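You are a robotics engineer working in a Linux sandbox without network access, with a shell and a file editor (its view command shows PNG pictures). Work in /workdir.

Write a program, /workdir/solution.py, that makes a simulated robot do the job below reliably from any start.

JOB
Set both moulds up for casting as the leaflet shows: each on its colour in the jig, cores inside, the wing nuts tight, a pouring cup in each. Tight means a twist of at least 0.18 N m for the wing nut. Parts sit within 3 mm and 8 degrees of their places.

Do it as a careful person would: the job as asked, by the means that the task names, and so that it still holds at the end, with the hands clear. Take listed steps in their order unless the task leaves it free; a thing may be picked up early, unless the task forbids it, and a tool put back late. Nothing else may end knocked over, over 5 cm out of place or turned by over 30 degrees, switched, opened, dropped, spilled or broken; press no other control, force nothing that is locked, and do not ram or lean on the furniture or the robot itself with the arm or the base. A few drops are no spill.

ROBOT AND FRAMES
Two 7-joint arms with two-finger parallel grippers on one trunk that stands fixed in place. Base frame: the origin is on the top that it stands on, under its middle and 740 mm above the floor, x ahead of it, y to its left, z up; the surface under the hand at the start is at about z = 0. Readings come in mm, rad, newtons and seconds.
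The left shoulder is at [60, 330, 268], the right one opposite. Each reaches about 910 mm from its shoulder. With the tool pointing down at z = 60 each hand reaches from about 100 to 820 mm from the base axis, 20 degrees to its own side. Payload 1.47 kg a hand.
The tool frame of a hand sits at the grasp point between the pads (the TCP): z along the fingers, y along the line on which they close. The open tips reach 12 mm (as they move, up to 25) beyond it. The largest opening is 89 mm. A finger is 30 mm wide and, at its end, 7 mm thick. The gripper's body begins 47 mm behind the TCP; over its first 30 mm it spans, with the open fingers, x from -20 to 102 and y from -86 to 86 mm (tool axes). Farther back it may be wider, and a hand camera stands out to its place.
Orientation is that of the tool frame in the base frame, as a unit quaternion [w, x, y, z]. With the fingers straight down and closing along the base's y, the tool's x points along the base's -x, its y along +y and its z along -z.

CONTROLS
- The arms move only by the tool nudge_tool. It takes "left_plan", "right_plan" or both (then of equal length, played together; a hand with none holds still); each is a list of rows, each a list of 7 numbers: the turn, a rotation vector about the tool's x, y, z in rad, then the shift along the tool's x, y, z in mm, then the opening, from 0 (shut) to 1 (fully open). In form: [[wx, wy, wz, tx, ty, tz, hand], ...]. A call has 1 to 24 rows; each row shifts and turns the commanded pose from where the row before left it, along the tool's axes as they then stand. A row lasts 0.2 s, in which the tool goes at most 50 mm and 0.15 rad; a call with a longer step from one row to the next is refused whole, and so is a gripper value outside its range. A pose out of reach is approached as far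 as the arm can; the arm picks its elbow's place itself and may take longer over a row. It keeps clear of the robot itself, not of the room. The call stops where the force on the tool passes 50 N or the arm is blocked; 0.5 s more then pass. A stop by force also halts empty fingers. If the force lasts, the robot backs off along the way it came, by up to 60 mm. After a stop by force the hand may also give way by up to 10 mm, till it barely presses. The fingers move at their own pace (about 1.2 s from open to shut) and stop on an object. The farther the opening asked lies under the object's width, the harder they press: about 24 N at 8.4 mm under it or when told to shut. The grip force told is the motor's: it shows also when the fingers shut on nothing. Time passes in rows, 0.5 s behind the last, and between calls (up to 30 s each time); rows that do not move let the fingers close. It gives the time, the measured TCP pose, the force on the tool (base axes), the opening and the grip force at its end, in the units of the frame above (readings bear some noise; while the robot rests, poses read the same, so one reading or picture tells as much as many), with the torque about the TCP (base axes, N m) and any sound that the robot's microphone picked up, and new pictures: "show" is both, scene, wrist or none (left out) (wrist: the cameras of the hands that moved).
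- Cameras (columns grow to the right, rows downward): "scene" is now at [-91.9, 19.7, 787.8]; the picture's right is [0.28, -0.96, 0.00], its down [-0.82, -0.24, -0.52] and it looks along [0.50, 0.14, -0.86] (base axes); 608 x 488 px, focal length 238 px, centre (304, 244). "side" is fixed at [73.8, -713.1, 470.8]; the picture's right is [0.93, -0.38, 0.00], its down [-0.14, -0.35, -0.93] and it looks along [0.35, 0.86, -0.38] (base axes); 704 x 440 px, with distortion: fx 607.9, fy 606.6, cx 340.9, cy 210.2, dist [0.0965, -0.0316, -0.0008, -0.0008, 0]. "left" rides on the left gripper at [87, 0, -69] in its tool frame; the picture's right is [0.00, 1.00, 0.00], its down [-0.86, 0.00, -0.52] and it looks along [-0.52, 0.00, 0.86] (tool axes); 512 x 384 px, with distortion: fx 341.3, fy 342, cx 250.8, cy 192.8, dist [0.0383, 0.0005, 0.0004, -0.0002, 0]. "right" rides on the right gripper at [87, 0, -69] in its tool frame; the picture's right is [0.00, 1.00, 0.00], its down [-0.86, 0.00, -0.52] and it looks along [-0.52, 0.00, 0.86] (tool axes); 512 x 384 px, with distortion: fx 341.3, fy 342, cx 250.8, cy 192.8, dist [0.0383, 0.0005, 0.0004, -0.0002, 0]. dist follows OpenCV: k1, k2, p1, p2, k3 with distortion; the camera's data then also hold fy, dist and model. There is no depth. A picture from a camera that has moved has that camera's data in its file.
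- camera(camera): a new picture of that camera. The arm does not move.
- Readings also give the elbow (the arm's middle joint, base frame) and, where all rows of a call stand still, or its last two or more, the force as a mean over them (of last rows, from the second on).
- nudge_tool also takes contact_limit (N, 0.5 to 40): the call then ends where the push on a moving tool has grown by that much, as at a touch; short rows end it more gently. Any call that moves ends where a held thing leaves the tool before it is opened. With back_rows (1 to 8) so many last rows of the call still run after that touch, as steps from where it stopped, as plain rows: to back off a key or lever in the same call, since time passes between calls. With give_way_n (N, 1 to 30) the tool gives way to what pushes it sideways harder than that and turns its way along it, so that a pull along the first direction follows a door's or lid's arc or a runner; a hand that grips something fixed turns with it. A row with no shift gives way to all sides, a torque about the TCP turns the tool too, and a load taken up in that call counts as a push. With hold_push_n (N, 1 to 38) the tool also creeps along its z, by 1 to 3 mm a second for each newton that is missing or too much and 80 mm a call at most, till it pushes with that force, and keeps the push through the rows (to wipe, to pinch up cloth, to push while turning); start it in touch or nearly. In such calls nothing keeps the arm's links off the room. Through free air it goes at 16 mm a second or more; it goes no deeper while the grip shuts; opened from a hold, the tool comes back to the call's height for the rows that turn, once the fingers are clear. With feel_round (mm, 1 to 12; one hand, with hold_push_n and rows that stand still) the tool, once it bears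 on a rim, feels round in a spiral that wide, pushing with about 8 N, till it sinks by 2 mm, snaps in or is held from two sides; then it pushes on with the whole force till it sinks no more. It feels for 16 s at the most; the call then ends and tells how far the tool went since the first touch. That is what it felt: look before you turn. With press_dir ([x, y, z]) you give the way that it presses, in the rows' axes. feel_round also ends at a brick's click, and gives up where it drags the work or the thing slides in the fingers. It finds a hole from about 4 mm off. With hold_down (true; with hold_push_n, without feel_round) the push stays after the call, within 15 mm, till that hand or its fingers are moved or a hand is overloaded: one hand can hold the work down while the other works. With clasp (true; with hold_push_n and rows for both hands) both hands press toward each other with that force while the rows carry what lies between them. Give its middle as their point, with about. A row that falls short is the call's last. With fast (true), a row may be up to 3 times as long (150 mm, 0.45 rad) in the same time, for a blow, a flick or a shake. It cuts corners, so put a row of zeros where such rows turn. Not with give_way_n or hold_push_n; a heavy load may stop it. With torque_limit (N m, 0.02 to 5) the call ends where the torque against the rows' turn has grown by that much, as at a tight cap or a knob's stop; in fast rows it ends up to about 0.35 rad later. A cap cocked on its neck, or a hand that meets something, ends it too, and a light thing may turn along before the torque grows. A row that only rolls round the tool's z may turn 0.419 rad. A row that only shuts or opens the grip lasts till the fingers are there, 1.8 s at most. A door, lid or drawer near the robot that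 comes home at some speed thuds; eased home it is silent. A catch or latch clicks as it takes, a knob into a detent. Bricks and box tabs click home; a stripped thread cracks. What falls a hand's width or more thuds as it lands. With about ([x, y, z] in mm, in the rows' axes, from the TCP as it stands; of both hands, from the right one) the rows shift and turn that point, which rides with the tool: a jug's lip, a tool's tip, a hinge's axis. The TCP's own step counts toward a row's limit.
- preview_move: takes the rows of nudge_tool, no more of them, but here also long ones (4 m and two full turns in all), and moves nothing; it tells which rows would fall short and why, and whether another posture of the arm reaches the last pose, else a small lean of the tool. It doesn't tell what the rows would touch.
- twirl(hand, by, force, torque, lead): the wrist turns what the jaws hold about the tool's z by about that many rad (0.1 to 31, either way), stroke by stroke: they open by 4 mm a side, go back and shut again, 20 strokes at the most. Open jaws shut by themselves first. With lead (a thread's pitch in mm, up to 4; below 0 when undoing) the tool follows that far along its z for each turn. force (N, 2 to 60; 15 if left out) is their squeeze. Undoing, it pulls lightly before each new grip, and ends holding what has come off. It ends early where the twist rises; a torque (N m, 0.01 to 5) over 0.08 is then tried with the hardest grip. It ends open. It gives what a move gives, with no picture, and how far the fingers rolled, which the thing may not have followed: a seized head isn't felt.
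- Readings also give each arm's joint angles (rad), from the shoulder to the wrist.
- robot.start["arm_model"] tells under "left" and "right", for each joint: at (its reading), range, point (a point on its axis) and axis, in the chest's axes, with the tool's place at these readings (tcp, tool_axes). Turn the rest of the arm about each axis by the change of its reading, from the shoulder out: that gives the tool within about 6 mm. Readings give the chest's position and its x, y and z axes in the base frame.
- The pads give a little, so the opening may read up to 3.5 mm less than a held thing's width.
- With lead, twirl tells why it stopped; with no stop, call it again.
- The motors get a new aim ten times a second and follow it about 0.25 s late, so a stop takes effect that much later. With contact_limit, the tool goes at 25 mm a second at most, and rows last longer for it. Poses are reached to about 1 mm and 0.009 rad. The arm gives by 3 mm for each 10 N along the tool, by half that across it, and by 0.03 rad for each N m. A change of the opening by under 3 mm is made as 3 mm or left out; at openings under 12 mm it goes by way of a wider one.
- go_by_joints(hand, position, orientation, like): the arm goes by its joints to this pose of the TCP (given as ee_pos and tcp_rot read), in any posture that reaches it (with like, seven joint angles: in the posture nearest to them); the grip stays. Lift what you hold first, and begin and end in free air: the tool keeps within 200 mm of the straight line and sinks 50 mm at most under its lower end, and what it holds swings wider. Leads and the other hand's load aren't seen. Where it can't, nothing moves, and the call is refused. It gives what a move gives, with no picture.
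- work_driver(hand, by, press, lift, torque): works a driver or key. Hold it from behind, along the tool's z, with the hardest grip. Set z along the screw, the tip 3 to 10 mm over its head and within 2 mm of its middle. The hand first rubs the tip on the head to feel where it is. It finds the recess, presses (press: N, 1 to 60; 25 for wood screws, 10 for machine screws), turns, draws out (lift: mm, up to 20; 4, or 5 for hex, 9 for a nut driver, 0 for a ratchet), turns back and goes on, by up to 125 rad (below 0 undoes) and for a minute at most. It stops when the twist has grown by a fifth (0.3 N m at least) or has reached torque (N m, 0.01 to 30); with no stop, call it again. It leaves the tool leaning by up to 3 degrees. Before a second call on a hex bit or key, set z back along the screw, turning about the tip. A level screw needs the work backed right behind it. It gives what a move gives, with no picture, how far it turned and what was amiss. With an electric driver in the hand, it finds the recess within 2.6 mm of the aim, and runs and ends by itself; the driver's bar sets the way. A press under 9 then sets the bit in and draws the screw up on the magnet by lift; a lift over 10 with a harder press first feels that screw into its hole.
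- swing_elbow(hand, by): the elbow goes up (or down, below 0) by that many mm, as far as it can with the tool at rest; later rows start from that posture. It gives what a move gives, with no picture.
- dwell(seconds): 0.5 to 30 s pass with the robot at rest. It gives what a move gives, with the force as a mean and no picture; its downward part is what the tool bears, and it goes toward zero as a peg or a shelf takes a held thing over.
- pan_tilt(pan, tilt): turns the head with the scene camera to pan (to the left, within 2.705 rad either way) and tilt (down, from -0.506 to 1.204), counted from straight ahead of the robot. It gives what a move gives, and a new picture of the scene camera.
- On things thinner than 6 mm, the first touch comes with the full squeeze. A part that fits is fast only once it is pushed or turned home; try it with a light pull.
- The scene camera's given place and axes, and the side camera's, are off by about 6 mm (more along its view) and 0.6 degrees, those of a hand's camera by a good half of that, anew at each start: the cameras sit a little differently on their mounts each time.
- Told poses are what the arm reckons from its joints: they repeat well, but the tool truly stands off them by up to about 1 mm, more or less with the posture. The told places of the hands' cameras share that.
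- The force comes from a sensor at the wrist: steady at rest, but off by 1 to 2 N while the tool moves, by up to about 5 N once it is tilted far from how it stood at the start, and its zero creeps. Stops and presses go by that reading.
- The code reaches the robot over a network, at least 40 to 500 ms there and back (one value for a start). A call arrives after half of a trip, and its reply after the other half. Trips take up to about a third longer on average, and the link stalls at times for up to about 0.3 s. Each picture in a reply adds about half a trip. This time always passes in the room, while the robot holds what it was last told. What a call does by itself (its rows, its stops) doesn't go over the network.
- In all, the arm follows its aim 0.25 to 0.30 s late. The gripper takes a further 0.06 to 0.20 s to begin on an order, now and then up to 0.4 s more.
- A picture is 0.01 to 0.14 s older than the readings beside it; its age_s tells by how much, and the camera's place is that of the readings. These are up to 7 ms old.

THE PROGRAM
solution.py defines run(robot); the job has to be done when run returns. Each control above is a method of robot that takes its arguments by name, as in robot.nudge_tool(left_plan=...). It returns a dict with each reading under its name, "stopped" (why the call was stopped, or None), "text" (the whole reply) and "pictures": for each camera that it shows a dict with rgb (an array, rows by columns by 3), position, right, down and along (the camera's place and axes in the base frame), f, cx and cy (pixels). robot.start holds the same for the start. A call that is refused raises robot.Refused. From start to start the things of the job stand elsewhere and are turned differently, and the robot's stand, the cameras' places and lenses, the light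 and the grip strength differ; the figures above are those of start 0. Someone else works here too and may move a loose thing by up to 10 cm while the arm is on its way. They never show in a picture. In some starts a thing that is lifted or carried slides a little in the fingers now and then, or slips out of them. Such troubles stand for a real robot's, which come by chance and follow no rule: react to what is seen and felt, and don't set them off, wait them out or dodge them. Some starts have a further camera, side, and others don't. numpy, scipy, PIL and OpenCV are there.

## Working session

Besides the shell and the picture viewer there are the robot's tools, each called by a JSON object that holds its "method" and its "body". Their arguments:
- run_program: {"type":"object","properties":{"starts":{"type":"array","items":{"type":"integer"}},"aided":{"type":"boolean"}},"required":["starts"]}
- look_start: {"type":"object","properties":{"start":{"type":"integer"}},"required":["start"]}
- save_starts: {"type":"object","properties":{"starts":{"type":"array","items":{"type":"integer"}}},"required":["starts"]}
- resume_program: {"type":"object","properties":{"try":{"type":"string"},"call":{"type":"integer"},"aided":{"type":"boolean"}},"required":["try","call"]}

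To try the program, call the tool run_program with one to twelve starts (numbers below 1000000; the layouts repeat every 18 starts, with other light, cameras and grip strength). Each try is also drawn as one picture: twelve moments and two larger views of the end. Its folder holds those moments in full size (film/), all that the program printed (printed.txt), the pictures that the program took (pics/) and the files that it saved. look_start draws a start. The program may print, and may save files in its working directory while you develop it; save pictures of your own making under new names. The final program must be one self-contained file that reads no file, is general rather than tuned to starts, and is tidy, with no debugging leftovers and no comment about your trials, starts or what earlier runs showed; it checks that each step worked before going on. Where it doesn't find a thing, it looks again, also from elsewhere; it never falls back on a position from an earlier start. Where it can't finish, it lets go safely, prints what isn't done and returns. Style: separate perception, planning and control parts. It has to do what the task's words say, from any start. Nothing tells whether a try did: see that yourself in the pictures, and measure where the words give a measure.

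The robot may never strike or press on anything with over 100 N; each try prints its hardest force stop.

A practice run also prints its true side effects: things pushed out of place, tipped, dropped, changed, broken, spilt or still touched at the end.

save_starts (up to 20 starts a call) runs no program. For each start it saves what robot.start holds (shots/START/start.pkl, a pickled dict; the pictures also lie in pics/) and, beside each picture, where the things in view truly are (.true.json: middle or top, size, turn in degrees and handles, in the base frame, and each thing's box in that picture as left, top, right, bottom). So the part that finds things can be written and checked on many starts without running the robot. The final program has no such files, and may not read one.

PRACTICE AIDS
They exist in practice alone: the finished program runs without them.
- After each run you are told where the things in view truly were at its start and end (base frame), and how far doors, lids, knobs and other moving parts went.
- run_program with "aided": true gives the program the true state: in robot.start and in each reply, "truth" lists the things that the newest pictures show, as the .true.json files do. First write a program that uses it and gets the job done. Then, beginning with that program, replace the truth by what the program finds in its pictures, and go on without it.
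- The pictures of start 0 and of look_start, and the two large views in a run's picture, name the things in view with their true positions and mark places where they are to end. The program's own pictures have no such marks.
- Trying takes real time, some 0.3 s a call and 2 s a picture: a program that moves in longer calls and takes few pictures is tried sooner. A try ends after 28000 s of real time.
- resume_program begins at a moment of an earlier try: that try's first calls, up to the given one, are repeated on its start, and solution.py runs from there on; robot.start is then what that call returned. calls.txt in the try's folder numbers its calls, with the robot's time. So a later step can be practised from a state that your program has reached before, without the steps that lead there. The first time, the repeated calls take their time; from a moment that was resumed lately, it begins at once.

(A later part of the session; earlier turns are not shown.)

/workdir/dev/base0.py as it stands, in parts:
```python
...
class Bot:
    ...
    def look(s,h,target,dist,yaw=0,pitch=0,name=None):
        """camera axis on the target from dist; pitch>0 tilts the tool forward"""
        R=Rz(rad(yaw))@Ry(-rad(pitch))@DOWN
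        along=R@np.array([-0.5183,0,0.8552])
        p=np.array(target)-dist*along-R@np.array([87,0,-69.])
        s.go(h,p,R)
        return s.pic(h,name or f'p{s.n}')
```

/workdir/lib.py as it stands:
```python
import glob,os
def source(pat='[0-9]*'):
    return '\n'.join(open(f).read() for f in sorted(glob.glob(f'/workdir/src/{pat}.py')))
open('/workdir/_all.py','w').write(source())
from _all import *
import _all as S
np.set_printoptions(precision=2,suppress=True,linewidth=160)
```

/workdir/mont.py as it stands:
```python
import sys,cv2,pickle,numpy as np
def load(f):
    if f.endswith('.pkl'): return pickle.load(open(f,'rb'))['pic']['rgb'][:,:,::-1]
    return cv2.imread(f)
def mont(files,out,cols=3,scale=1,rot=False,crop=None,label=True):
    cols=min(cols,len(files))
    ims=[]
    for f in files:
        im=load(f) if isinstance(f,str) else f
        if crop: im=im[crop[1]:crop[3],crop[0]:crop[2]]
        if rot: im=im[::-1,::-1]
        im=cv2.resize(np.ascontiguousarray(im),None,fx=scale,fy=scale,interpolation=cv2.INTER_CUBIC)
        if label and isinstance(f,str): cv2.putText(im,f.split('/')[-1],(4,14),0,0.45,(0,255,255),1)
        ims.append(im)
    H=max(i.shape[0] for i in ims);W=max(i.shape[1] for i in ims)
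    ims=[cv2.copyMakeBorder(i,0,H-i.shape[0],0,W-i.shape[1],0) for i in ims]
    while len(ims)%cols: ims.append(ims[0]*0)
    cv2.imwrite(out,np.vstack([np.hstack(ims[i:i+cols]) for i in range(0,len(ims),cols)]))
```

```bash
cd /workdir; cat replay.py crops.py | head -90; ls runs/042_start73 | head -20; ls runs/042_start73 | wc -l; grep -n "SETBACK\|SEAT" runs/042_start73/log.txt | cut -c1-150 | head -40
```

```text
from lib import *
import lib,pickle,glob
from mont import mont
S.LOG=lambda *a:print(*a)
PARTS={p.name:p for p in STOCK}; PARTS['leaflet']=LEAFLET
SEATS=sum(leaflet_steps(),[])
def look(run,n):
    d=pickle.load(open(glob.glob(f'runs/{run}/look{n:03d}.pkl')[0],'rb'))
    c=Camera(); c.mount_error=d['mount']; c.grey=d['grey']; v=View(d['pic'],c,d['gap'])
    un=lambda t:Thing(PARTS[t[0]],t[1])
    b=Bench(d['jig'],[(60,330),(60,-330)]); b.loose=[un(t) for t in d['loose']]; b.bystanders=[un(t).moved(inverse(b.anchor)) for t in d['furniture'] if t[0]]
    for t in d['placed']: b.record(min(SEATS,key=lambda s:(s.part.name!=t[0],norm(s.pose[:3,3]-t[1][:3,3]))),un(t))
    return v,b,d['held'] and un(d['held']),d
def draw(v,things,blockers=(),scale=2,box=None):
    im=cv2.resize(v.rgb[...,::-1].copy(),None,fx=scale,fy=scale,interpolation=cv2.INTER_CUBIC)
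    for th,col in zip(things,[(0,0,255),(0,255,255),(255,255,0),(255,0,255)]*5):
        for p in Outline(v,th,[b for b in blockers if b is not th]).pixels: cv2.circle(im,tuple(((p+0.5)*scale-0.5).round().astype(int)),1 if scale>2 else 0,col,-1)
    if box: im=im[box[1]*scale:box[3]*scale,box[0]*scale:box[2]*scale]
    return im
def fit_dims(build,params,sets,reaches=(4,3,2,1.5),pose_slack=(3,3,3,.002,.002,.05),show=None):
    """sets: list of (views,pose,blockers). Gauss-Newton on signed distances to the rebuilt outline."""
    from scipy.spatial import cKDTree
    names=list(params); x=np.r_[[params[k] for k in names],np.zeros(6*len(sets))].astype(float); x0=x.copy(); n=len(names)
    slack=np.r_[np.full(n,3.),np.tile(pose_slack,len(sets))]
    def outs(x,shape):
        return [Outline(v,Thing(shape,pose@shift(*x[n+6*i:n+6*i+3])@turn(*x[n+6*i+3:n+6*i+6])),bl) for i,(vs,pose,bl) in enumerate(sets) for v in vs]
    for reach in reaches:
        shape=build(**dict(zip(names,x[:n]))); base=outs(x,shape); seen=[o.nearby_edges(reach) for o in base]
        miss=np.concatenate([((f-o.pixels)*o.normals).sum(1) for o,(f,w) in zip(base,seen)]); w=np.concatenate([w for f,w in seen])
        J=[]
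        for k in range(len(x)):
            e=0.05 if slack[k]>0.5 else 0.0005; y=x.copy(); y[k]+=e
            col=[]
            for o,p in zip(base,outs(y,build(**dict(zip(names,y[:n]))) if k<n else shape)):
                dd,idx=cKDTree(np.c_[p.pixels,3*p.doubled/p.lengths[:,None]]).query(np.c_[o.pixels,3*o.doubled/o.lengths[:,None]])
                c=((p.pixels[idx]-o.pixels)*o.normals).sum(1); col.append(np.where(abs(c)<0.4,c,0)/e)
            J.append(np.concatenate(col))
        J=np.array(J).T; step=np.zeros(len(x)); K=np.diag(1/slack**2)
        for sp in reach*np.array([1,.5,.3,.25]):
            t=w/(1+((miss-J@step)/sp)**2)/0.4**2; H=J.T@(J*t[:,None])+K
            step=np.linalg.solve(H,J.T@(t*miss)-K@(x-x0))
        x+=step
    sd=np.sqrt(np.diag(np.linalg.inv(H)))
    print({k:f'{x[i]:.2f}±{sd[i]:.2f}' for i,k in enumerate(names)},'res',np.round(np.sqrt((t*(miss-J@step)**2).sum()/t.sum()),2))
    print('  poses',[(pose@shift(*x[n+6*i:n+6*i+3]))[:3,3].round(2).tolist() for i,(vs,pose,bl) in enumerate(sets)][:6])
    shape=build(**dict(zip(names,x[:n])))
    return [Thing(shape,pose@shift(*x[n+6*i:n+6*i+3])@turn(*x[n+6*i+3:n+6*i+6])) for i,(vs,pose,bl) in enumerate(sets)]
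from replay import *
def crops(items,half=22,size=250,cols=6,overlay=False):
    ims=[]
    for run,n,p in items:
        v,b,held,d=look(run,n)
        if p is None: p=held.moved(v.tool).centre
        p=np.array(p,float); c=v.project(p); r=half*v.scale(p); k=size/(2*r)
        M=np.array([[k,0,size/2-k*c[0]],[0,k,size/2-k*c[1]]])
        im=cv2.warpAffine(v.rgb[...,::-1].copy(),M,(size,size),flags=cv2.INTER_CUBIC)
        cv2.putText(im,f'{run[:3]}:{n}',(3,12),0,0.4,(255,255,0),1); ims.append(im)
    mont(ims,'m1.png',cols=cols)
def zoom(v,p,things=(),half=16,size=300,src=None,blockers=()):
    p=np.array(p,float); c=v.project(p); r=half*v.scale(p); k=size/(2*r)
    M=np.array([[k,0,size/2-k*c[0]],[0,k,size/2-k*c[1]]])
    im=cv2.warpAffine(v.rgb[...,::-1].copy() if src is None else src,M,(size,size),flags=cv2.INTER_CUBIC)
    for th,col in zip(things,[(0,0,255),(255,255,0),(0,255,0),(255,0,255)]*4):
        for q in Outline(v,th,blockers).pixels@M[:,:2].T+M[:,2]: cv2.circle(im,tuple(q.round().astype(int)),1,col,-1)
    return im
calls.txt
film.png
log.txt
look001.pkl
look002.pkl
look003.pkl
look004.pkl
look005.pkl
look006.pkl
look007.pkl
look008.pkl
look009.pkl
look010.pkl
look011.pkl
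look012.pkl
look013.pkl
look014.pkl
look015.pkl
look016.pkl
look017.pkl
340
6:@89 t=130 SEAT lower green mould half
21:@114 t=193 SEAT lower pink mould half
35:@139 t=225 SEAT review
40:@141 t=227 SEAT small brass core
48:SETBACK the small brass core slipped out of the fingers
49:@165 t=288 SEAT small brass core
94:@229 t=403 SEAT small brass core
104:@251 t=469 SEAT small brass core
107:SETBACK the small brass core has to be taken in another way
108:@259 t=504 SEAT small brass core
125:@293 t=594 SEAT small brass core
133:SETBACK the small brass core slipped out of the fingers
134:@313 t=634 SEAT small brass core
160:@355 t=696 SEAT small brass core
172:SETBACK the small brass core isn't where it was
173:@372 t=730 SEAT small brass core
202:@417 t=811 SEAT large brass core
216:@442 t=860 SEAT review
224:@444 t=862 SEAT upper green mould half
234:SETBACK the upper green mould half slipped out of the fingers
235:@469 t=893 SEAT upper green mould half
261:@514 t=983 SEAT upper green mould half
284:@544 t=1024 SEAT upper pink mould half
292:SETBACK the upper pink mould half slipped out of the fingers
293:@566 t=1058 SEAT upper pink mould half
341:SETBACK the upper pink mould half doesn't go into its place
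345:@637 t=1207 SEAT upper pink mould half
381:SETBACK the upper pink mould half doesn't go into its place
385:@688 t=1310 SEAT upper pink mould half
417:SETBACK the upper pink mould half doesn't go into its place
421:@737 t=1412 SEAT upper pink mould half
457:SETBACK the upper pink mould half doesn't go into its place
461:@788 t=1516 SEAT upper pink mould half
493:SETBACK the upper pink mould half doesn't go into its place
497:@837 t=1616 SEAT upper pink mould half
533:SETBACK the upper pink mould half doesn't go into its place
537:@888 t=1722 SEAT upper pink mould half
569:SETBACK the upper pink mould half doesn't go into its place
573:@937 t=1823 SEAT upper pink mould half
609:SETBACK the upper pink mould half doesn't go into its place
```

```bash
cd /workdir; sed -n 284,345p runs/042_start73/log.txt | cut -c1-200
```

```text
@544 t=1024 SEAT upper pink mould half
  look111
  confirm upper pink mould half [ 226.86 -286.97   19.05] moved [-0.26 -0.63  0.05] lean 0 ratio 0.77 col 0.99 327
  look112
  confirm upper pink mould half [ 226.87 -286.87   19.15] moved [0.01 0.09 0.09] lean 0 ratio 0.75 col 0.99 716
  pick right [ 226.89 -286.89   40.03] pitch 0 w 48 open 66 57.0 head 136 128 cost 0.0 1.1 0.2
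  gripped 46.0 err [ 0.72 -0.37  0.03] [0.1 0.7 0.8]
DROP upper pink mould half 50 [ 257.5  -128.92  124.6 ]
SETBACK the upper pink mould half slipped out of the fingers
@566 t=1058 SEAT upper pink mould half
  look113
  jig [-0.13 -0.38 -0.28] 0.62
  seated [ 7.43 -1.32 -7.46] [ 0.61 -3.61 -0.43] 0.44 0.79
  look114
  jig [-0.31 -0.22 -0.77] 0.72
  seated [ 0.78  7.9  -0.79] [10.69  1.22 -0.43] 0.59 0.76
  look115
  jig [-0.02 -0.22 -0.07] 0.63
  seated [ 8.6  -2.18 -0.21] [ 1.77 -9.69 -1.05] 0.52 0.8
  look116
  jig [-0.43 -0.25  0.12] 0.61
  seated [1.   9.05 0.14] [10.39  0.02 -0.1 ] 0.56 0.76
  look117
  look118
  look119
  found [('upper pin', 291, -199, 20, 1, 466)]
  look120
  jig [-0.16 -0.69 -0.91] 0.72
  look121
  jig [-0.16 -0.72 -1.1 ] 0.74
  seated [ 0.12 -0.03  0.11] [-0.16  0.46 -0.21] 0.66 0.87
  seated [ 0.22  0.85 -0.13] [ 0.65 -0.07 -0.13] 0.97 0.72
  seated [-0.09 -0.17  0.39] [-1.5   0.6  -0.26] 0.74 0.99
  look122
  confirm upper pink mould half [ 291.07 -198.2    19.07] moved [-0.13  0.31  0.07] lean 0 ratio 0.67 col 0.99 262
  look123
  confirm upper pink mould half [ 291.05 -198.12   19.11] moved [-0.02  0.08  0.04] lean 0 ratio 0.67 col 0.99 603
  pick right [ 291.05 -198.09   40.  ] pitch 0 w 48 open 66 57.0 head 242 129 cost 0.0 0.3 0.2
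  gripped 46.0 err [-0.35  0.22 -0.41] [ 0.6  0.3 -0.1]
  look124
  held [-0.01 -0.04 -0.36] [-0.08  0.09  0.06] ratio 0.61 260 [261, 261, 33, 20, 48]
  jig [ 0.21 -0.08 -0.17] 0.61
  insert off [-0.23  0.31] height 11.29 [ 0.  -0.2  0.8] True
  look125
  held [-0.02  0.01 -0.03] [-0.02 -0.    0.05] ratio 0.61 262 [262, 261, 30, 13, -9]
  jig [0.02 0.01 0.1 ] 0.58
  insert off [0.59 0.06] height 11.28 [ 0.  -0.4  0.9] True
  look126
  held [-0.12  0.15  0.11] [ 0.05 -0.02 -0.03] ratio 0.6 255 [255, 254, 23, -5, 24]
  jig [ 0.15 -0.15 -0.05] 0.58
  insert off [ 0.44 -0.21] height 10.98 [ 0.1 -0.5  0.7] True
  felt [ 4.04 -0.11 10.88] [-1.4  3.2  6. ] None
  look127
  held [ 0.04 -0.13 -0.03] [ 0.    0.03 -0.05] ratio 0.59 247 [247, 23, 247, 23, 6]
  jig [ 0.07 -0.16 -0.28] 0.56
  insert off [-0.13 -0.57] height 11.43 [-0.2 -0.2  0.8] True
  felt [ 3.37 -0.77 11.13] [-0.8  2.4  5. ] None
SETBACK the upper pink mould half doesn't go into its place
  look128
  held [ 0.07 -0.03  0.03] [-0.07  0.05  0.06] ratio 0.74 355 [355, 108, 90, 355, 60]
  put down [ 292.69 -198.52   19.19] 0 True
@637 t=1207 SEAT upper pink mould half
```

```bash
cd /workdir; rm -f m1.png; cat > t_x.py <<'E'
from crops import *
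ims=[]
for n in (114,116,117,118,119,120,121,122,123,124,125,126):
    v,b,held,d=look('042_start73',n)
    im=v.rgb[...,::-1].copy(); cv2.putText(im,str(n),(3,14),0,0.5,(255,255,0),1); ims.append(im)
mont(ims,'m1.png',cols=4)
E
python -W ignore t_x.py
```

```text
(no output)
```

View /workdir/m1.png

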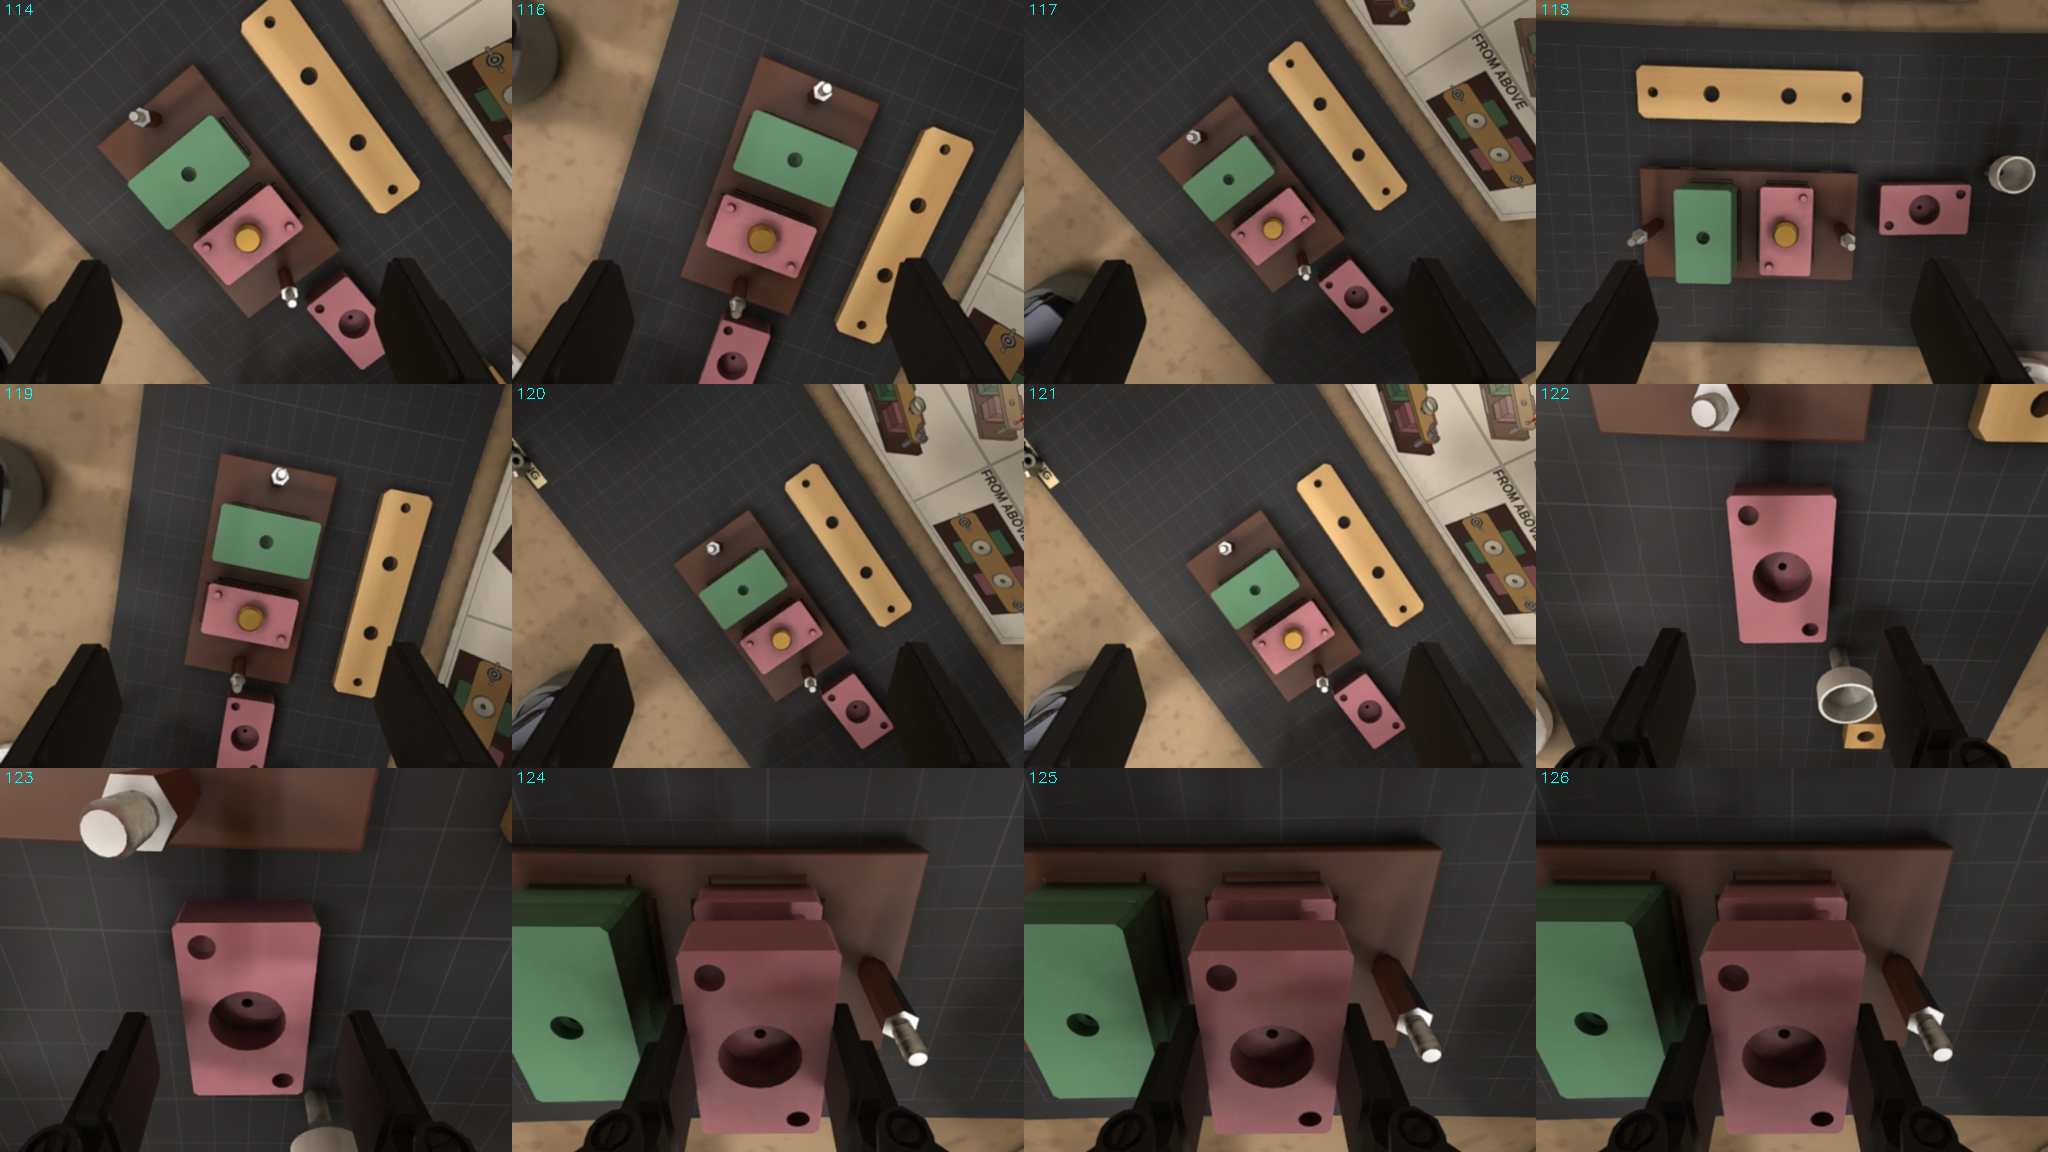

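```bash
cd /workdir; grep -n "@659" runs/042_start77/log.txt; awk '/@6[0-9][0-9] /{f=1} f' runs/042_start77/log.txt | head -50 | cut -c1-180; echo; echo seated ratios; cat runs/0[34]*/log.txt | awk '/SEAT/{s=$0; sub(/.*SEAT /,"",s)} /seated/{print s "|" $0}' > a.txt; wc -l a.txt
```

```text
341:@659 t=1285 SEAT upper pink mould half
@603 t=1199 SEAT review
  look117
  jig [-0.27 -0.07 -0.23] 0.69
  seated [ 0.   -0.11 -0.05] [ 0.06  0.16 -0.1 ] 0.72 0.89
  seated [-0.12  0.33  0.22] [ 0.07 -0.07  0.45] 0.72 0.87
  seated [0.02 0.32 1.41] [0.8  1.72 0.2 ] 1.05 0.9
  seated [0.61 0.15 0.51] [ 0.22 -0.45 -0.13] 1.02 0.58
  seated [0.09 0.47 0.49] [ 0.67  0.11 -0.18] 0.97 0.71
@605 t=1201 SEAT upper green mould half
  look118
  confirm upper green mould half [216.79 406.88  19.08] moved [0.8  0.5  0.08] lean 0 ratio 0.69 col 0.99 285
  look119
  confirm upper green mould half [216.75 406.91  19.19] moved [-0.04  0.03  0.11] lean 0 ratio 0.72 col 0.98 657
  pick left [216.76 406.89  40.08] pitch 0 w 48 open 66 57.0 head 109 221 cost 0.0 1.3 0.1
  gripped 46.0 err [ 0.1  -0.35 -0.18] [0.1 0.  0.7]
DROP upper green mould half 0 [318.58 105.37  93.06]
SETBACK the upper green mould half slipped out of the fingers
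@629 t=1239 SEAT upper green mould half
  look120
  jig [ 0.39  0.5  -0.32] 0.73
  seated [ 0.24 -0.21  0.2 ] [ 0.29 -0.18 -0.42] 0.74 0.98
@631 t=1242 SEAT upper pink mould half
  look121
  jig [-0.32 -0.   -0.36] 0.69
  look122
  jig [-0.31  0.   -0.4 ] 0.69
  seated [-0.1   0.08 -0.02] [-0.1   0.7   0.52] 0.73 0.87
  seated [ 0.85 -0.57 -0.05] [-0.53 -0.34  0.03] 0.95 0.79
  seated [ 0.04 -0.15  0.17] [ 0.1   0.48 -0.3 ] 0.72 0.97
  look123
  confirm upper pink mould half [ 259.81 -240.65   19.1 ] moved [-0.6  0.6  0.1] lean 0 ratio 0.75 col 0.99 305
  look124
  confirm upper pink mould half [ 259.79 -240.83   19.18] moved [-0.02 -0.18  0.08] lean 0 ratio 0.76 col 0.99 665
  pick right [ 259.79 -240.82   40.07] pitch 0 w 48 open 66 57.0 head 221 126 cost 0.0 0.2 0.4
  gripped 46.0 err [ 0.22  0.36 -0.67] [-2.3 -3.3  7.5]
DROP upper pink mould half 70 [303.21 -42.57 125.74]
SETBACK the upper pink mould half slipped out of the fingers
@659 t=1285 SEAT upper pink mould half
  look125
  jig [-0.45  0.32  0.12] 0.6
  seated [ 4.61 -1.86 -4.92] [ 0.19 -1.69  0.39] 0.46 0.79
  look126
  jig [-0.26  0.18 -0.15] 0.72
  seated [-0.31  0.13  0.18] [-3.28 -0.06  0.53] 0.39 0.79
@664 t=1292 SEAT review
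  look127
  jig [-0.29  0.22 -0.25] 0.64
  seated [-0.01 -0.09  0.21] [ 0.55 -0.02 -0.35] 0.73 0.99
  seated [-0.33  0.06  0.14] [-3.32  0.14  0.55] 0.39 0.79
@666 t=1294 SEAT clamp bar

seated ratios
625 a.txt
```

```bash
cd /workdir; grep -n "SETBACK\|SEAT wing\|found\|DROP" runs/042_start86/log.txt | cut -c1-170 | tail -70 | head -50
```

```text
297:SETBACK the wing nut slipped out of the fingers
298:@616 t=1114 SEAT wing nut
304:  found [('wing nut', 200, 313, 17, 97, 159), ('wing nut', 373, 335, 39, 47, 17), ('wing nut', 394, 332, 24, 47, 15), ('wing nut', 384, 333, 33, 39, 12), ('wing nut',
350:SETBACK the fingers missed the wing nut
351:@695 t=1211 SEAT wing nut
355:  found [('wing nut', 405, 326, 38, 101, 10), ('wing nut', 411, 336, 16, 122, 8), ('wing nut', 193, 327, 16, 90, 3)]
360:SETBACK the wing nut isn't where it was
361:@716 t=1280 SEAT wing nut
365:  found [('wing nut', 404, 324, 15, 56, 4)]
370:SETBACK the wing nut isn't where it was
371:@736 t=1348 SEAT wing nut
375:  found [('wing nut', 306, 100, 87, 122, 9), ('wing nut', 410, 332, 17, 97, 2), ('wing nut', 303, 93, 70, 83, 1)]
380:SETBACK the wing nut isn't where it was
381:@761 t=1407 SEAT wing nut
385:  found [('wing nut', 197, 339, 21, 59, 23), ('wing nut', 204, 331, 36, 48, 9)]
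461:SETBACK the wing nut isn't where it was
462:@853 t=1468 SEAT wing nut
466:  found [('wing nut', 204, 124, 20, 121, 15), ('wing nut', 404, 334, 43, 81, 2), ('wing nut', 405, 324, 13, 44, 2), ('wing nut', 315, 115, 3, 109, 1), ('wing nut', 19
471:SETBACK the wing nut isn't where it was
472:@874 t=1537 SEAT wing nut
476:  found [('wing nut', 191, 350, 12, 69, 10), ('wing nut', 476, 201, 5, 87, 0), ('wing nut', 276, -6, 11, 100, 0)]
483:SETBACK the wing nut isn't where it was
484:@898 t=1603 SEAT wing nut
488:  found [('wing nut', 188, 331, 4, 63, 4), ('wing nut', 199, 295, 5, 120, 2), ('wing nut', 408, 318, 16, 122, 1)]
494:SETBACK the wing nut isn't where it was
495:@921 t=1674 SEAT wing nut
499:  found [('wing nut', 201, 110, 16, 118, 17), ('wing nut', 192, 95, 0, 118, 14), ('wing nut', 204, 124, 23, 118, 12), ('wing nut', 221, 168, 55, 118, 11), ('wing nut'
504:SETBACK the wing nut isn't where it was
505:@941 t=1745 SEAT wing nut
509:  found [('wing nut', 195, 322, 34, 32, 1), ('wing nut', 193, 348, 16, 73, 1), ('wing nut', 277, 3, -1, 117, 0)]
516:  found [('wing nut', 410, 332, 17, 96, 2), ('wing nut', 195, 322, 23, 32, 1)]
517:  found [('wing nut', 324, 121, 101, 130, 10), ('wing nut', 311, 104, 99, 116, 9), ('wing nut', 410, 332, 17, 97, 2), ('wing nut', 192, 327, 17, 95, 1)]
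520:SETBACK the wing nut isn't where it was
521:@977 t=1853 SEAT wing nut
525:  found [('wing nut', 190, 344, 9, 59, 2)]
532:  found [('wing nut', 399, -286, 17, 97, 3), ('wing nut', 190, 344, 22, 59, 2)]
535:SETBACK neither hand has a way to take the wing nut
536:@1015 t=1932 SEAT wing nut
540:  found [('wing nut', 410, -288, 17, 96, 11), ('wing nut', 397, -283, 13, 87, 2)]
543:SETBACK neither hand has a way to take the wing nut
544:@1031 t=1977 SEAT wing nut
548:  found [('wing nut', 406, -279, 17, 97, 2), ('wing nut', 407, -287, 13, 58, 1)]
555:  found [('wing nut', 406, -279, 17, 97, 2)]
556:  found [('wing nut', 313, 119, 102, 101, 12), ('wing nut', 405, 324, 18, 66, 5), ('wing nut', 193, 332, 19, 69, 3), ('wing nut', 406, -279, 17, 97, 2), ('wing nut', 
559:SETBACK the wing nut isn't where it was
560:@1070 t=2072 SEAT wing nut
564:  found [('wing nut', 407, 339, 3, 58, 2), ('wing nut', 400, 338, 27, 120, 1)]
571:  found [('wing nut', 407, 339, 22, 58, 2)]
572:  found [('wing nut', 399, -282, 13, 110, 3), ('wing nut', 407, 339, 22, 58, 2), ('wing nut', 407, -287, 15, 61, 2)]
579:  found [('wing nut', 399, -282, 24, 110, 3), ('wing nut', 409, 332, 16, 96, 1)]
```

```bash
cd /workdir; sed -n 298,384p runs/042_start86/log.txt | cut -c1-180 | grep -v "twist\|stroke"; sed -n 385,461p runs/042_start86/log.txt | cut -c1-180 | grep -v "twist" | head -40
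```

```text
@616 t=1114 SEAT wing nut
  go fell short right [205.37 305.56 268.59] [202.14 291.21 161.8 ] None [ 0.92  0.73  0.65  1.32 -0.45  1.23 -0.72]
  look105
  go fell short right [212.07 296.5  208.69] [202.08 291.26 161.73] None [ 0.92  0.73  0.65  1.32 -0.45  1.23 -0.72]
  look106
  look107
  found [('wing nut', 200, 313, 17, 97, 159), ('wing nut', 373, 335, 39, 47, 17), ('wing nut', 394, 332, 24, 47, 15), ('wing nut', 384, 333, 33, 39, 12), ('wing nut', 249, 95, 51, 
  look108
  jig [-0.42  0.3  -0.88] 0.62
  no reach left [196.97 331.68  33.76] 100 [ 0.15 -0.82 -0.54] 10 row 8: the arm would meet the robot's body; short by 33.0 mm
  no reach left [197.57 328.43  35.72] 101 [ 0.13 -0.72 -0.68] 10 row 8: the arm would meet the robot's body; short by 26.0 mm
  no reach left [197.37 329.5   36.75] 281 [ 0.13 -0.72 -0.68] 10 row 9: the arm would meet the robot's body; short by 23.0 mm
  no reach left [198.22 324.89  37.08] 283 [ 0.11 -0.59 -0.8 ] 10 row 9: the arm would meet the robot's body; short by 30.0 mm
  no reach left [198.22 324.89  37.08] 103 [ 0.11 -0.59 -0.8 ] 10 row 8: the arm would meet the robot's body; short by 19.0 mm
  no reach left [198.   326.08  37.08] 282 [ 0.09 -0.48 -0.87] 10 row 9: the arm would meet the robot's body; short by 31.0 mm
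  no reach left [198.   326.08  37.08] 102 [ 0.09 -0.48 -0.87] 10 row 8: the arm would meet the robot's body; short by 13.0 mm
  no reach left [197.81 327.13  36.3 ] 282 [ 0.07 -0.37 -0.93] 10 row 9: the arm would meet the robot's body; short by 33.0 mm
  no reach left [197.81 327.13  36.3 ] 102 [ 0.07 -0.37 -0.93] 10 row 8: the arm would meet the robot's body; short by 9.0 mm 
  no reach left [198.34 324.25  37.26] 283 [ 0.04 -0.24 -0.97] 10 row 9: the arm would meet the robot's body; short by 33.0 mm
  no reach left [198.34 324.25  37.26] 103 [ 0.04 -0.24 -0.97] 10 row 9: the arm would meet the robot's body; short by 35.0 mm
  no reach left [198.81 321.64  37.75] 284 [ 0.02 -0.12 -0.99] 10 row 9: the arm would meet the robot's body; short by 33.0 mm
  no reach left [200.21 314.01  40.21] 287 [ 0.02 -0.12 -0.99] 10 row 9: the arm would meet the robot's body; short by 32.0 mm
  no reach right [198.34 324.25  37.26] 202 [ 0.04 -0.24 -0.97] 24 row 22: the arm would meet the other arm; short by 5.0 mm an
  no reach right [198.81 321.64  37.75] 202 [ 0.02 -0.12 -0.99] 24 row 23: the arm would meet the other arm; short by 27.0 mm a
  no reach right [200.21 314.01  40.21] 203 [ 0.02 -0.12 -0.99] 24 row 23: the arm would meet the other arm; short by 18.0 mm a
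  no reach left [200.12 314.53  36.63] 287 [ 0.07 -0.37 -0.93] 10 row 9: the arm would meet the robot's body; short by 33.0 mm
  no reach left [199.51 317.86  37.88] 285 [-0.01  0.05 -1.  ] 10 row 9: the arm would meet the robot's body; short by 32.0 mm
  no reach left [200.23 313.93  37.67] 287 [-0.01  0.05 -1.  ] 10 row 9: the arm would meet the robot's body; short by 31.0 mm
  no reach left [200.57 312.08  37.25] 288 [ 0.04 -0.24 -0.97] 10 row 9: the arm would meet the robot's body; short by 34.0 mm
  no reach left [200.19 314.12  37.35] 287 [-0.04  0.22 -0.97] 10 row 9: the arm would meet the robot's body; short by 22.0 mm
  no reach left [199.49 317.95  38.25] 285 [-0.04  0.22 -0.97] 10 row 8: the arm would meet the robot's body; short by 3.0 mm 
  no reach left [200.08 314.72  36.34] 287 [-0.07  0.38 -0.92] 10 row 10: the arm would meet the robot's body; short by 59.0 m
  no reach left [199.42 318.34  37.9 ] 285 [-0.07  0.38 -0.92] 10 row 10: the arm would meet the robot's body; short by 60.0 m
  no reach left [200.11 314.58  37.45] 287 [-0.1   0.54 -0.84] 10 row 10: the arm would meet the robot's body; short by 55.0 m
  no reach left [199.96 315.38  36.19] 286 [-0.1   0.54 -0.84] 10 row 10: the arm would meet the robot's body; short by 56.0 m
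  look109
  confirm wing nut [200.6  314.12  16.58] moved [ 0.23  0.98 -0.  ] lean 97 ratio 0.5 col 0.98 56
  no reach left [200.31 315.7   36.34] 286 [-0.07  0.38 -0.92] 3 row 3: the arm would meet the robot's body; short by 4.0 mm 
  look110
  confirm wing nut [200.76 314.19  16.57] moved [ 0.16  0.07 -0.  ] lean 97 ratio 0.51 col 0.94 67
  no reach left [198.86 322.62  37.74] 286 [ 0.03 -0.12 -0.99] 3 row 2: the arm would meet the robot's body; short by 6.0 mm 
  no reach left [200.61 314.88  38.72] 289 [ 0.03 -0.12 -0.99] 3 row 3: joint 4 at its end (1 is at the shoulder); short by 8
  no reach left [199.7  318.88  37.88] 287 [-0.01  0.05 -1.  ] 3 row 3: the arm would meet the robot's body; short by 76.0 mm
  no reach left [200.58 314.98  37.67] 289 [-0.01  0.05 -1.  ] 3 row 3: joint 2, 4 at its end (1 is at the shoulder); short b
  no reach left [200.54 315.16  37.34] 289 [-0.05  0.22 -0.97] 3 row 3: joint 4, 7 at its end (1 is at the shoulder); short b
  no reach left [201.4  311.36  36.44] 290 [-0.05  0.22 -0.97] 3 row 3: the arm would meet the robot's body; short by 12.0 mm
  look111
  confirm wing nut [200.77 314.19  16.57] moved [ 0.01 -0.   -0.01] lean 97 ratio 0.42 col 0.83 125
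  no reach left [198.25 325.2   37.24] 285 [ 0.05 -0.24 -0.97] 4 row 3: the arm would meet the robot's body; short by 30.0 mm
  no reach left [201.01 313.14  37.24] 290 [ 0.05 -0.24 -0.97] 4 row 3: joint 2, 4 at its end (1 is at the shoulder); short b
  pick left [200.68 314.61  39.09] pitch 120 w 38 open 56 47.0 head 289 180 cost 15.5 1.5 0.2
  gripped 18.4 err [-0.36  2.77 -3.87] [ 3.3 -0.9  7. ]
SETBACK the fingers missed the wing nut
@695 t=1211 SEAT wing nut
  look112
  look113
  look114
  found [('wing nut', 405, 326, 38, 101, 10), ('wing nut', 411, 336, 16, 122, 8), ('wing nut', 193, 327, 16, 90, 3)]
  look115
  jig [ 0.13  0.58 -1.06] 0.63
  look116
  confirm wing nut [405.11 329.38  27.54] moved [0.6  3.11 1.54] lean 105 ratio 0.39 col 0.13 14
SETBACK the wing nut isn't where it was
@716 t=1280 SEAT wing nut
  look117
  look118
  look119
  found [('wing nut', 404, 324, 15, 56, 4)]
  look120
  jig [ 0.04  0.76 -1.08] 0.62
  look121
  confirm wing nut [404.31 325.59  24.53] moved [0.1 1.3 1.1] lean 55 ratio 0.11 col 0.11 -14
SETBACK the wing nut isn't where it was
@736 t=1348 SEAT wing nut
  look122
  look123
  look124
  found [('wing nut', 306, 100, 87, 122, 9), ('wing nut', 410, 332, 17, 97, 2), ('wing nut', 303, 93, 70, 83, 1)]
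  look125
  confirm wing nut [310.2   99.28  95.01] moved [ 4.61 -1.09  2.5 ] lean 122 ratio 0.27 col 0.62 5
  look126
  confirm wing nut [310.58  99.75  90.95] moved [ 0.38  0.48 -4.07] lean 122 ratio -0.03 col 0.31 -98
SETBACK the wing nut isn't where it was
@761 t=1407 SEAT wing nut
  look127
  look128
  look129
  found [('wing nut', 197, 339, 21, 59, 23), ('wing nut', 204, 331, 36, 48, 9)]
  look130
  jig [-0.07  0.65 -1.09] 0.62
  no reach left [197.37 369.21  36.27] 164 [-0. -0. -1.] 15 row 15: joint 2, 4 at its end (1 is at the shoulder); short 
  no reach left [213.82 367.91  36.27] 226 [-0. -0. -1.] 15 row 15: joint 2, 4 at its end (1 is at the shoulder); short 
  no reach left [213.07 366.61  36.27] 137 [-0.  0. -1.] 15 row 15: joint 2, 4 at its end (1 is at the shoulder); short 
  no reach left [197.47 309.58  36.27] 189 [-0. -0. -1.] 14 row 14: joint 2, 4 at its end (1 is at the shoulder); short 
  no reach left [211.77 314.63  36.27] 216 [-0. -0. -1.] 14 row 14: joint 2, 4 at its end (1 is at the shoulder); short 
  no reach left [212.52 313.33  36.27] 126 [-0.  0. -1.] 14 row 14: joint 2, 4 at its end (1 is at the shoulder); short 
  no reach left [182.85 364.54  36.27] 194 [-0. -0. -1.] 15 row 13: the arm would meet the robot's body; short by 21.0 m
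  no reach left [197.37 370.71  36.27] 254 [ 0. -0. -1.] 15 row 14: the arm would meet the robot's body; short by 16.0 m
  no reach left [179.72 308.62  36.27] 160 [-0.  0. -1.] 14 row 13: the arm would meet the robot's body; short by 19.0 m
  no reach left [197.47 308.08  36.27] 99 [-0.  0. -1.] 14 row 13: the arm would meet the robot's body; short by 27.0 m
  no reach left [174.35 352.66  36.27] 139 [-0.  0. -1.] 15 row 13: the arm would meet the robot's body; short by 10.0 m
  no reach left [175.64 351.92  36.27] 229 [-0. -0. -1.] 15 row 14: the arm would meet the robot's body; short by 18.0 m
  no reach left [182.1  365.84  36.27] 104 [-0.  0. -1.] 15 row 13: the arm would meet the robot's body; short by 29.0 m
  no reach left [224.43 355.05  36.27] 201 [-0. -0. -1.] 14 row 14: joint 2, 4 at its end (1 is at the shoulder); short 
  no reach left [178.97 307.32  36.27] 251 [-0. -0. -1.] 14 row 12: the arm would meet the robot's body; short by 3.0 mm
  no reach left [197.47 308.08  36.27] 279 [ 0. -0. -1.] 14 row 13: the arm would meet the robot's body; short by 32.0 m
  no reach left [224.52 323.81  36.27] 152 [-0.  0. -1.] 14 row 14: joint 2, 4 at its end (1 is at the shoulder); short 
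  no reach left [197.37 370.71  36.27] 74 [-0.  0. -1.] 15 row 13: the arm would meet the robot's body; short by 11.0 m
  no reach left [228.51 339.45  36.27] 177 [-0. -0. -1.] 14 row 14: joint 2, 4 at its end (1 is at the shoulder); short 
  no reach left [219.56 319.14  36.27] 214 [-0. -0. -1.] 14 row 14: joint 2, 4 at its end (1 is at the shoulder); short 
  no reach left [223.22 324.56  36.27] 242 [-0. -0. -1.] 14 row 14: joint 2, 4 at its end (1 is at the shoulder); short 
  no reach left [223.13 354.3   36.27] 112 [-0.  0. -1.] 14 row 14: joint 2, 4 at its end (1 is at the shoulder); short 
  no reach left [182.1  365.84  36.27] 284 [ 0. -0. -1.] 15 row 12: the arm would meet the robot's body; short by 10.0 m
  no reach left [220.31 317.85  36.27] 124 [-0.  0. -1.] 14 row 14: joint 2, 4 at its end (1 is at the shoulder); short 
  no reach left [212.52 313.33  36.27] 306 [ 0. -0. -1.] 14 row 14: joint 2, 4, 7 at its end (1 is at the shoulder); sho
  no reach left [213.82 367.91  36.27] 46 [ 0.  0. -1.] 15 row 15: joint 2, 4 at its end (1 is at the shoulder); short 
  no reach left [213.07 366.61  36.27] 317 [ 0. -0. -1.] 15 row 15: joint 4, 7 at its end (1 is at the shoulder); short 
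  no reach left [188.37 369.2   36.27] 163 [-0. -0. -1.] 15 row 15: joint 2, 4 at its end (1 is at the shoulder); short 
  no reach left [178.97 307.32  36.27] 71 [ 0.  0. -1.] 14 row 12: the arm would meet the robot's body; short by 16.0 m
  no reach left [188.47 309.56  36.27] 189 [-0. -0. -1.] 14 row 14: joint 2, 4 at its end (1 is at the shoulder); short 
  no reach left [197.37 369.21  48.27] 164 [-0. -0. -1.] 15 row 15: joint 2, 4 at its end (1 is at the shoulder); short 
  no reach left [213.82 367.91  48.27] 226 [-0. -0. -1.] 15 row 15: joint 2, 4 at its end (1 is at the shoulder); short 
  no reach left [213.07 366.61  48.27] 137 [-0.  0. -1.] 15 row 15: joint 2, 4 at its end (1 is at the shoulder); short 
  no reach left [197.46 315.93  48.27] 186 [-0. -0. -1.] 14 row 14: joint 2, 4 at its end (1 is at the shoulder); short 
  no reach left [210.62 316.62  48.27] 215 [-0. -0. -1.] 13 row 13: joint 2, 4 at its end (1 is at the shoulder); short 
  no reach left [227.01 339.44  36.27] 267 [ 0. -0. -1.] 14 row 14: joint 2, 4 at its end (1 is at the shoulder); short 
  no reach left [188.37 370.69  36.27] 253 [ 0. -0. -1.] 15 row 14: the arm would meet the robot's body; short by 34.0 m
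```

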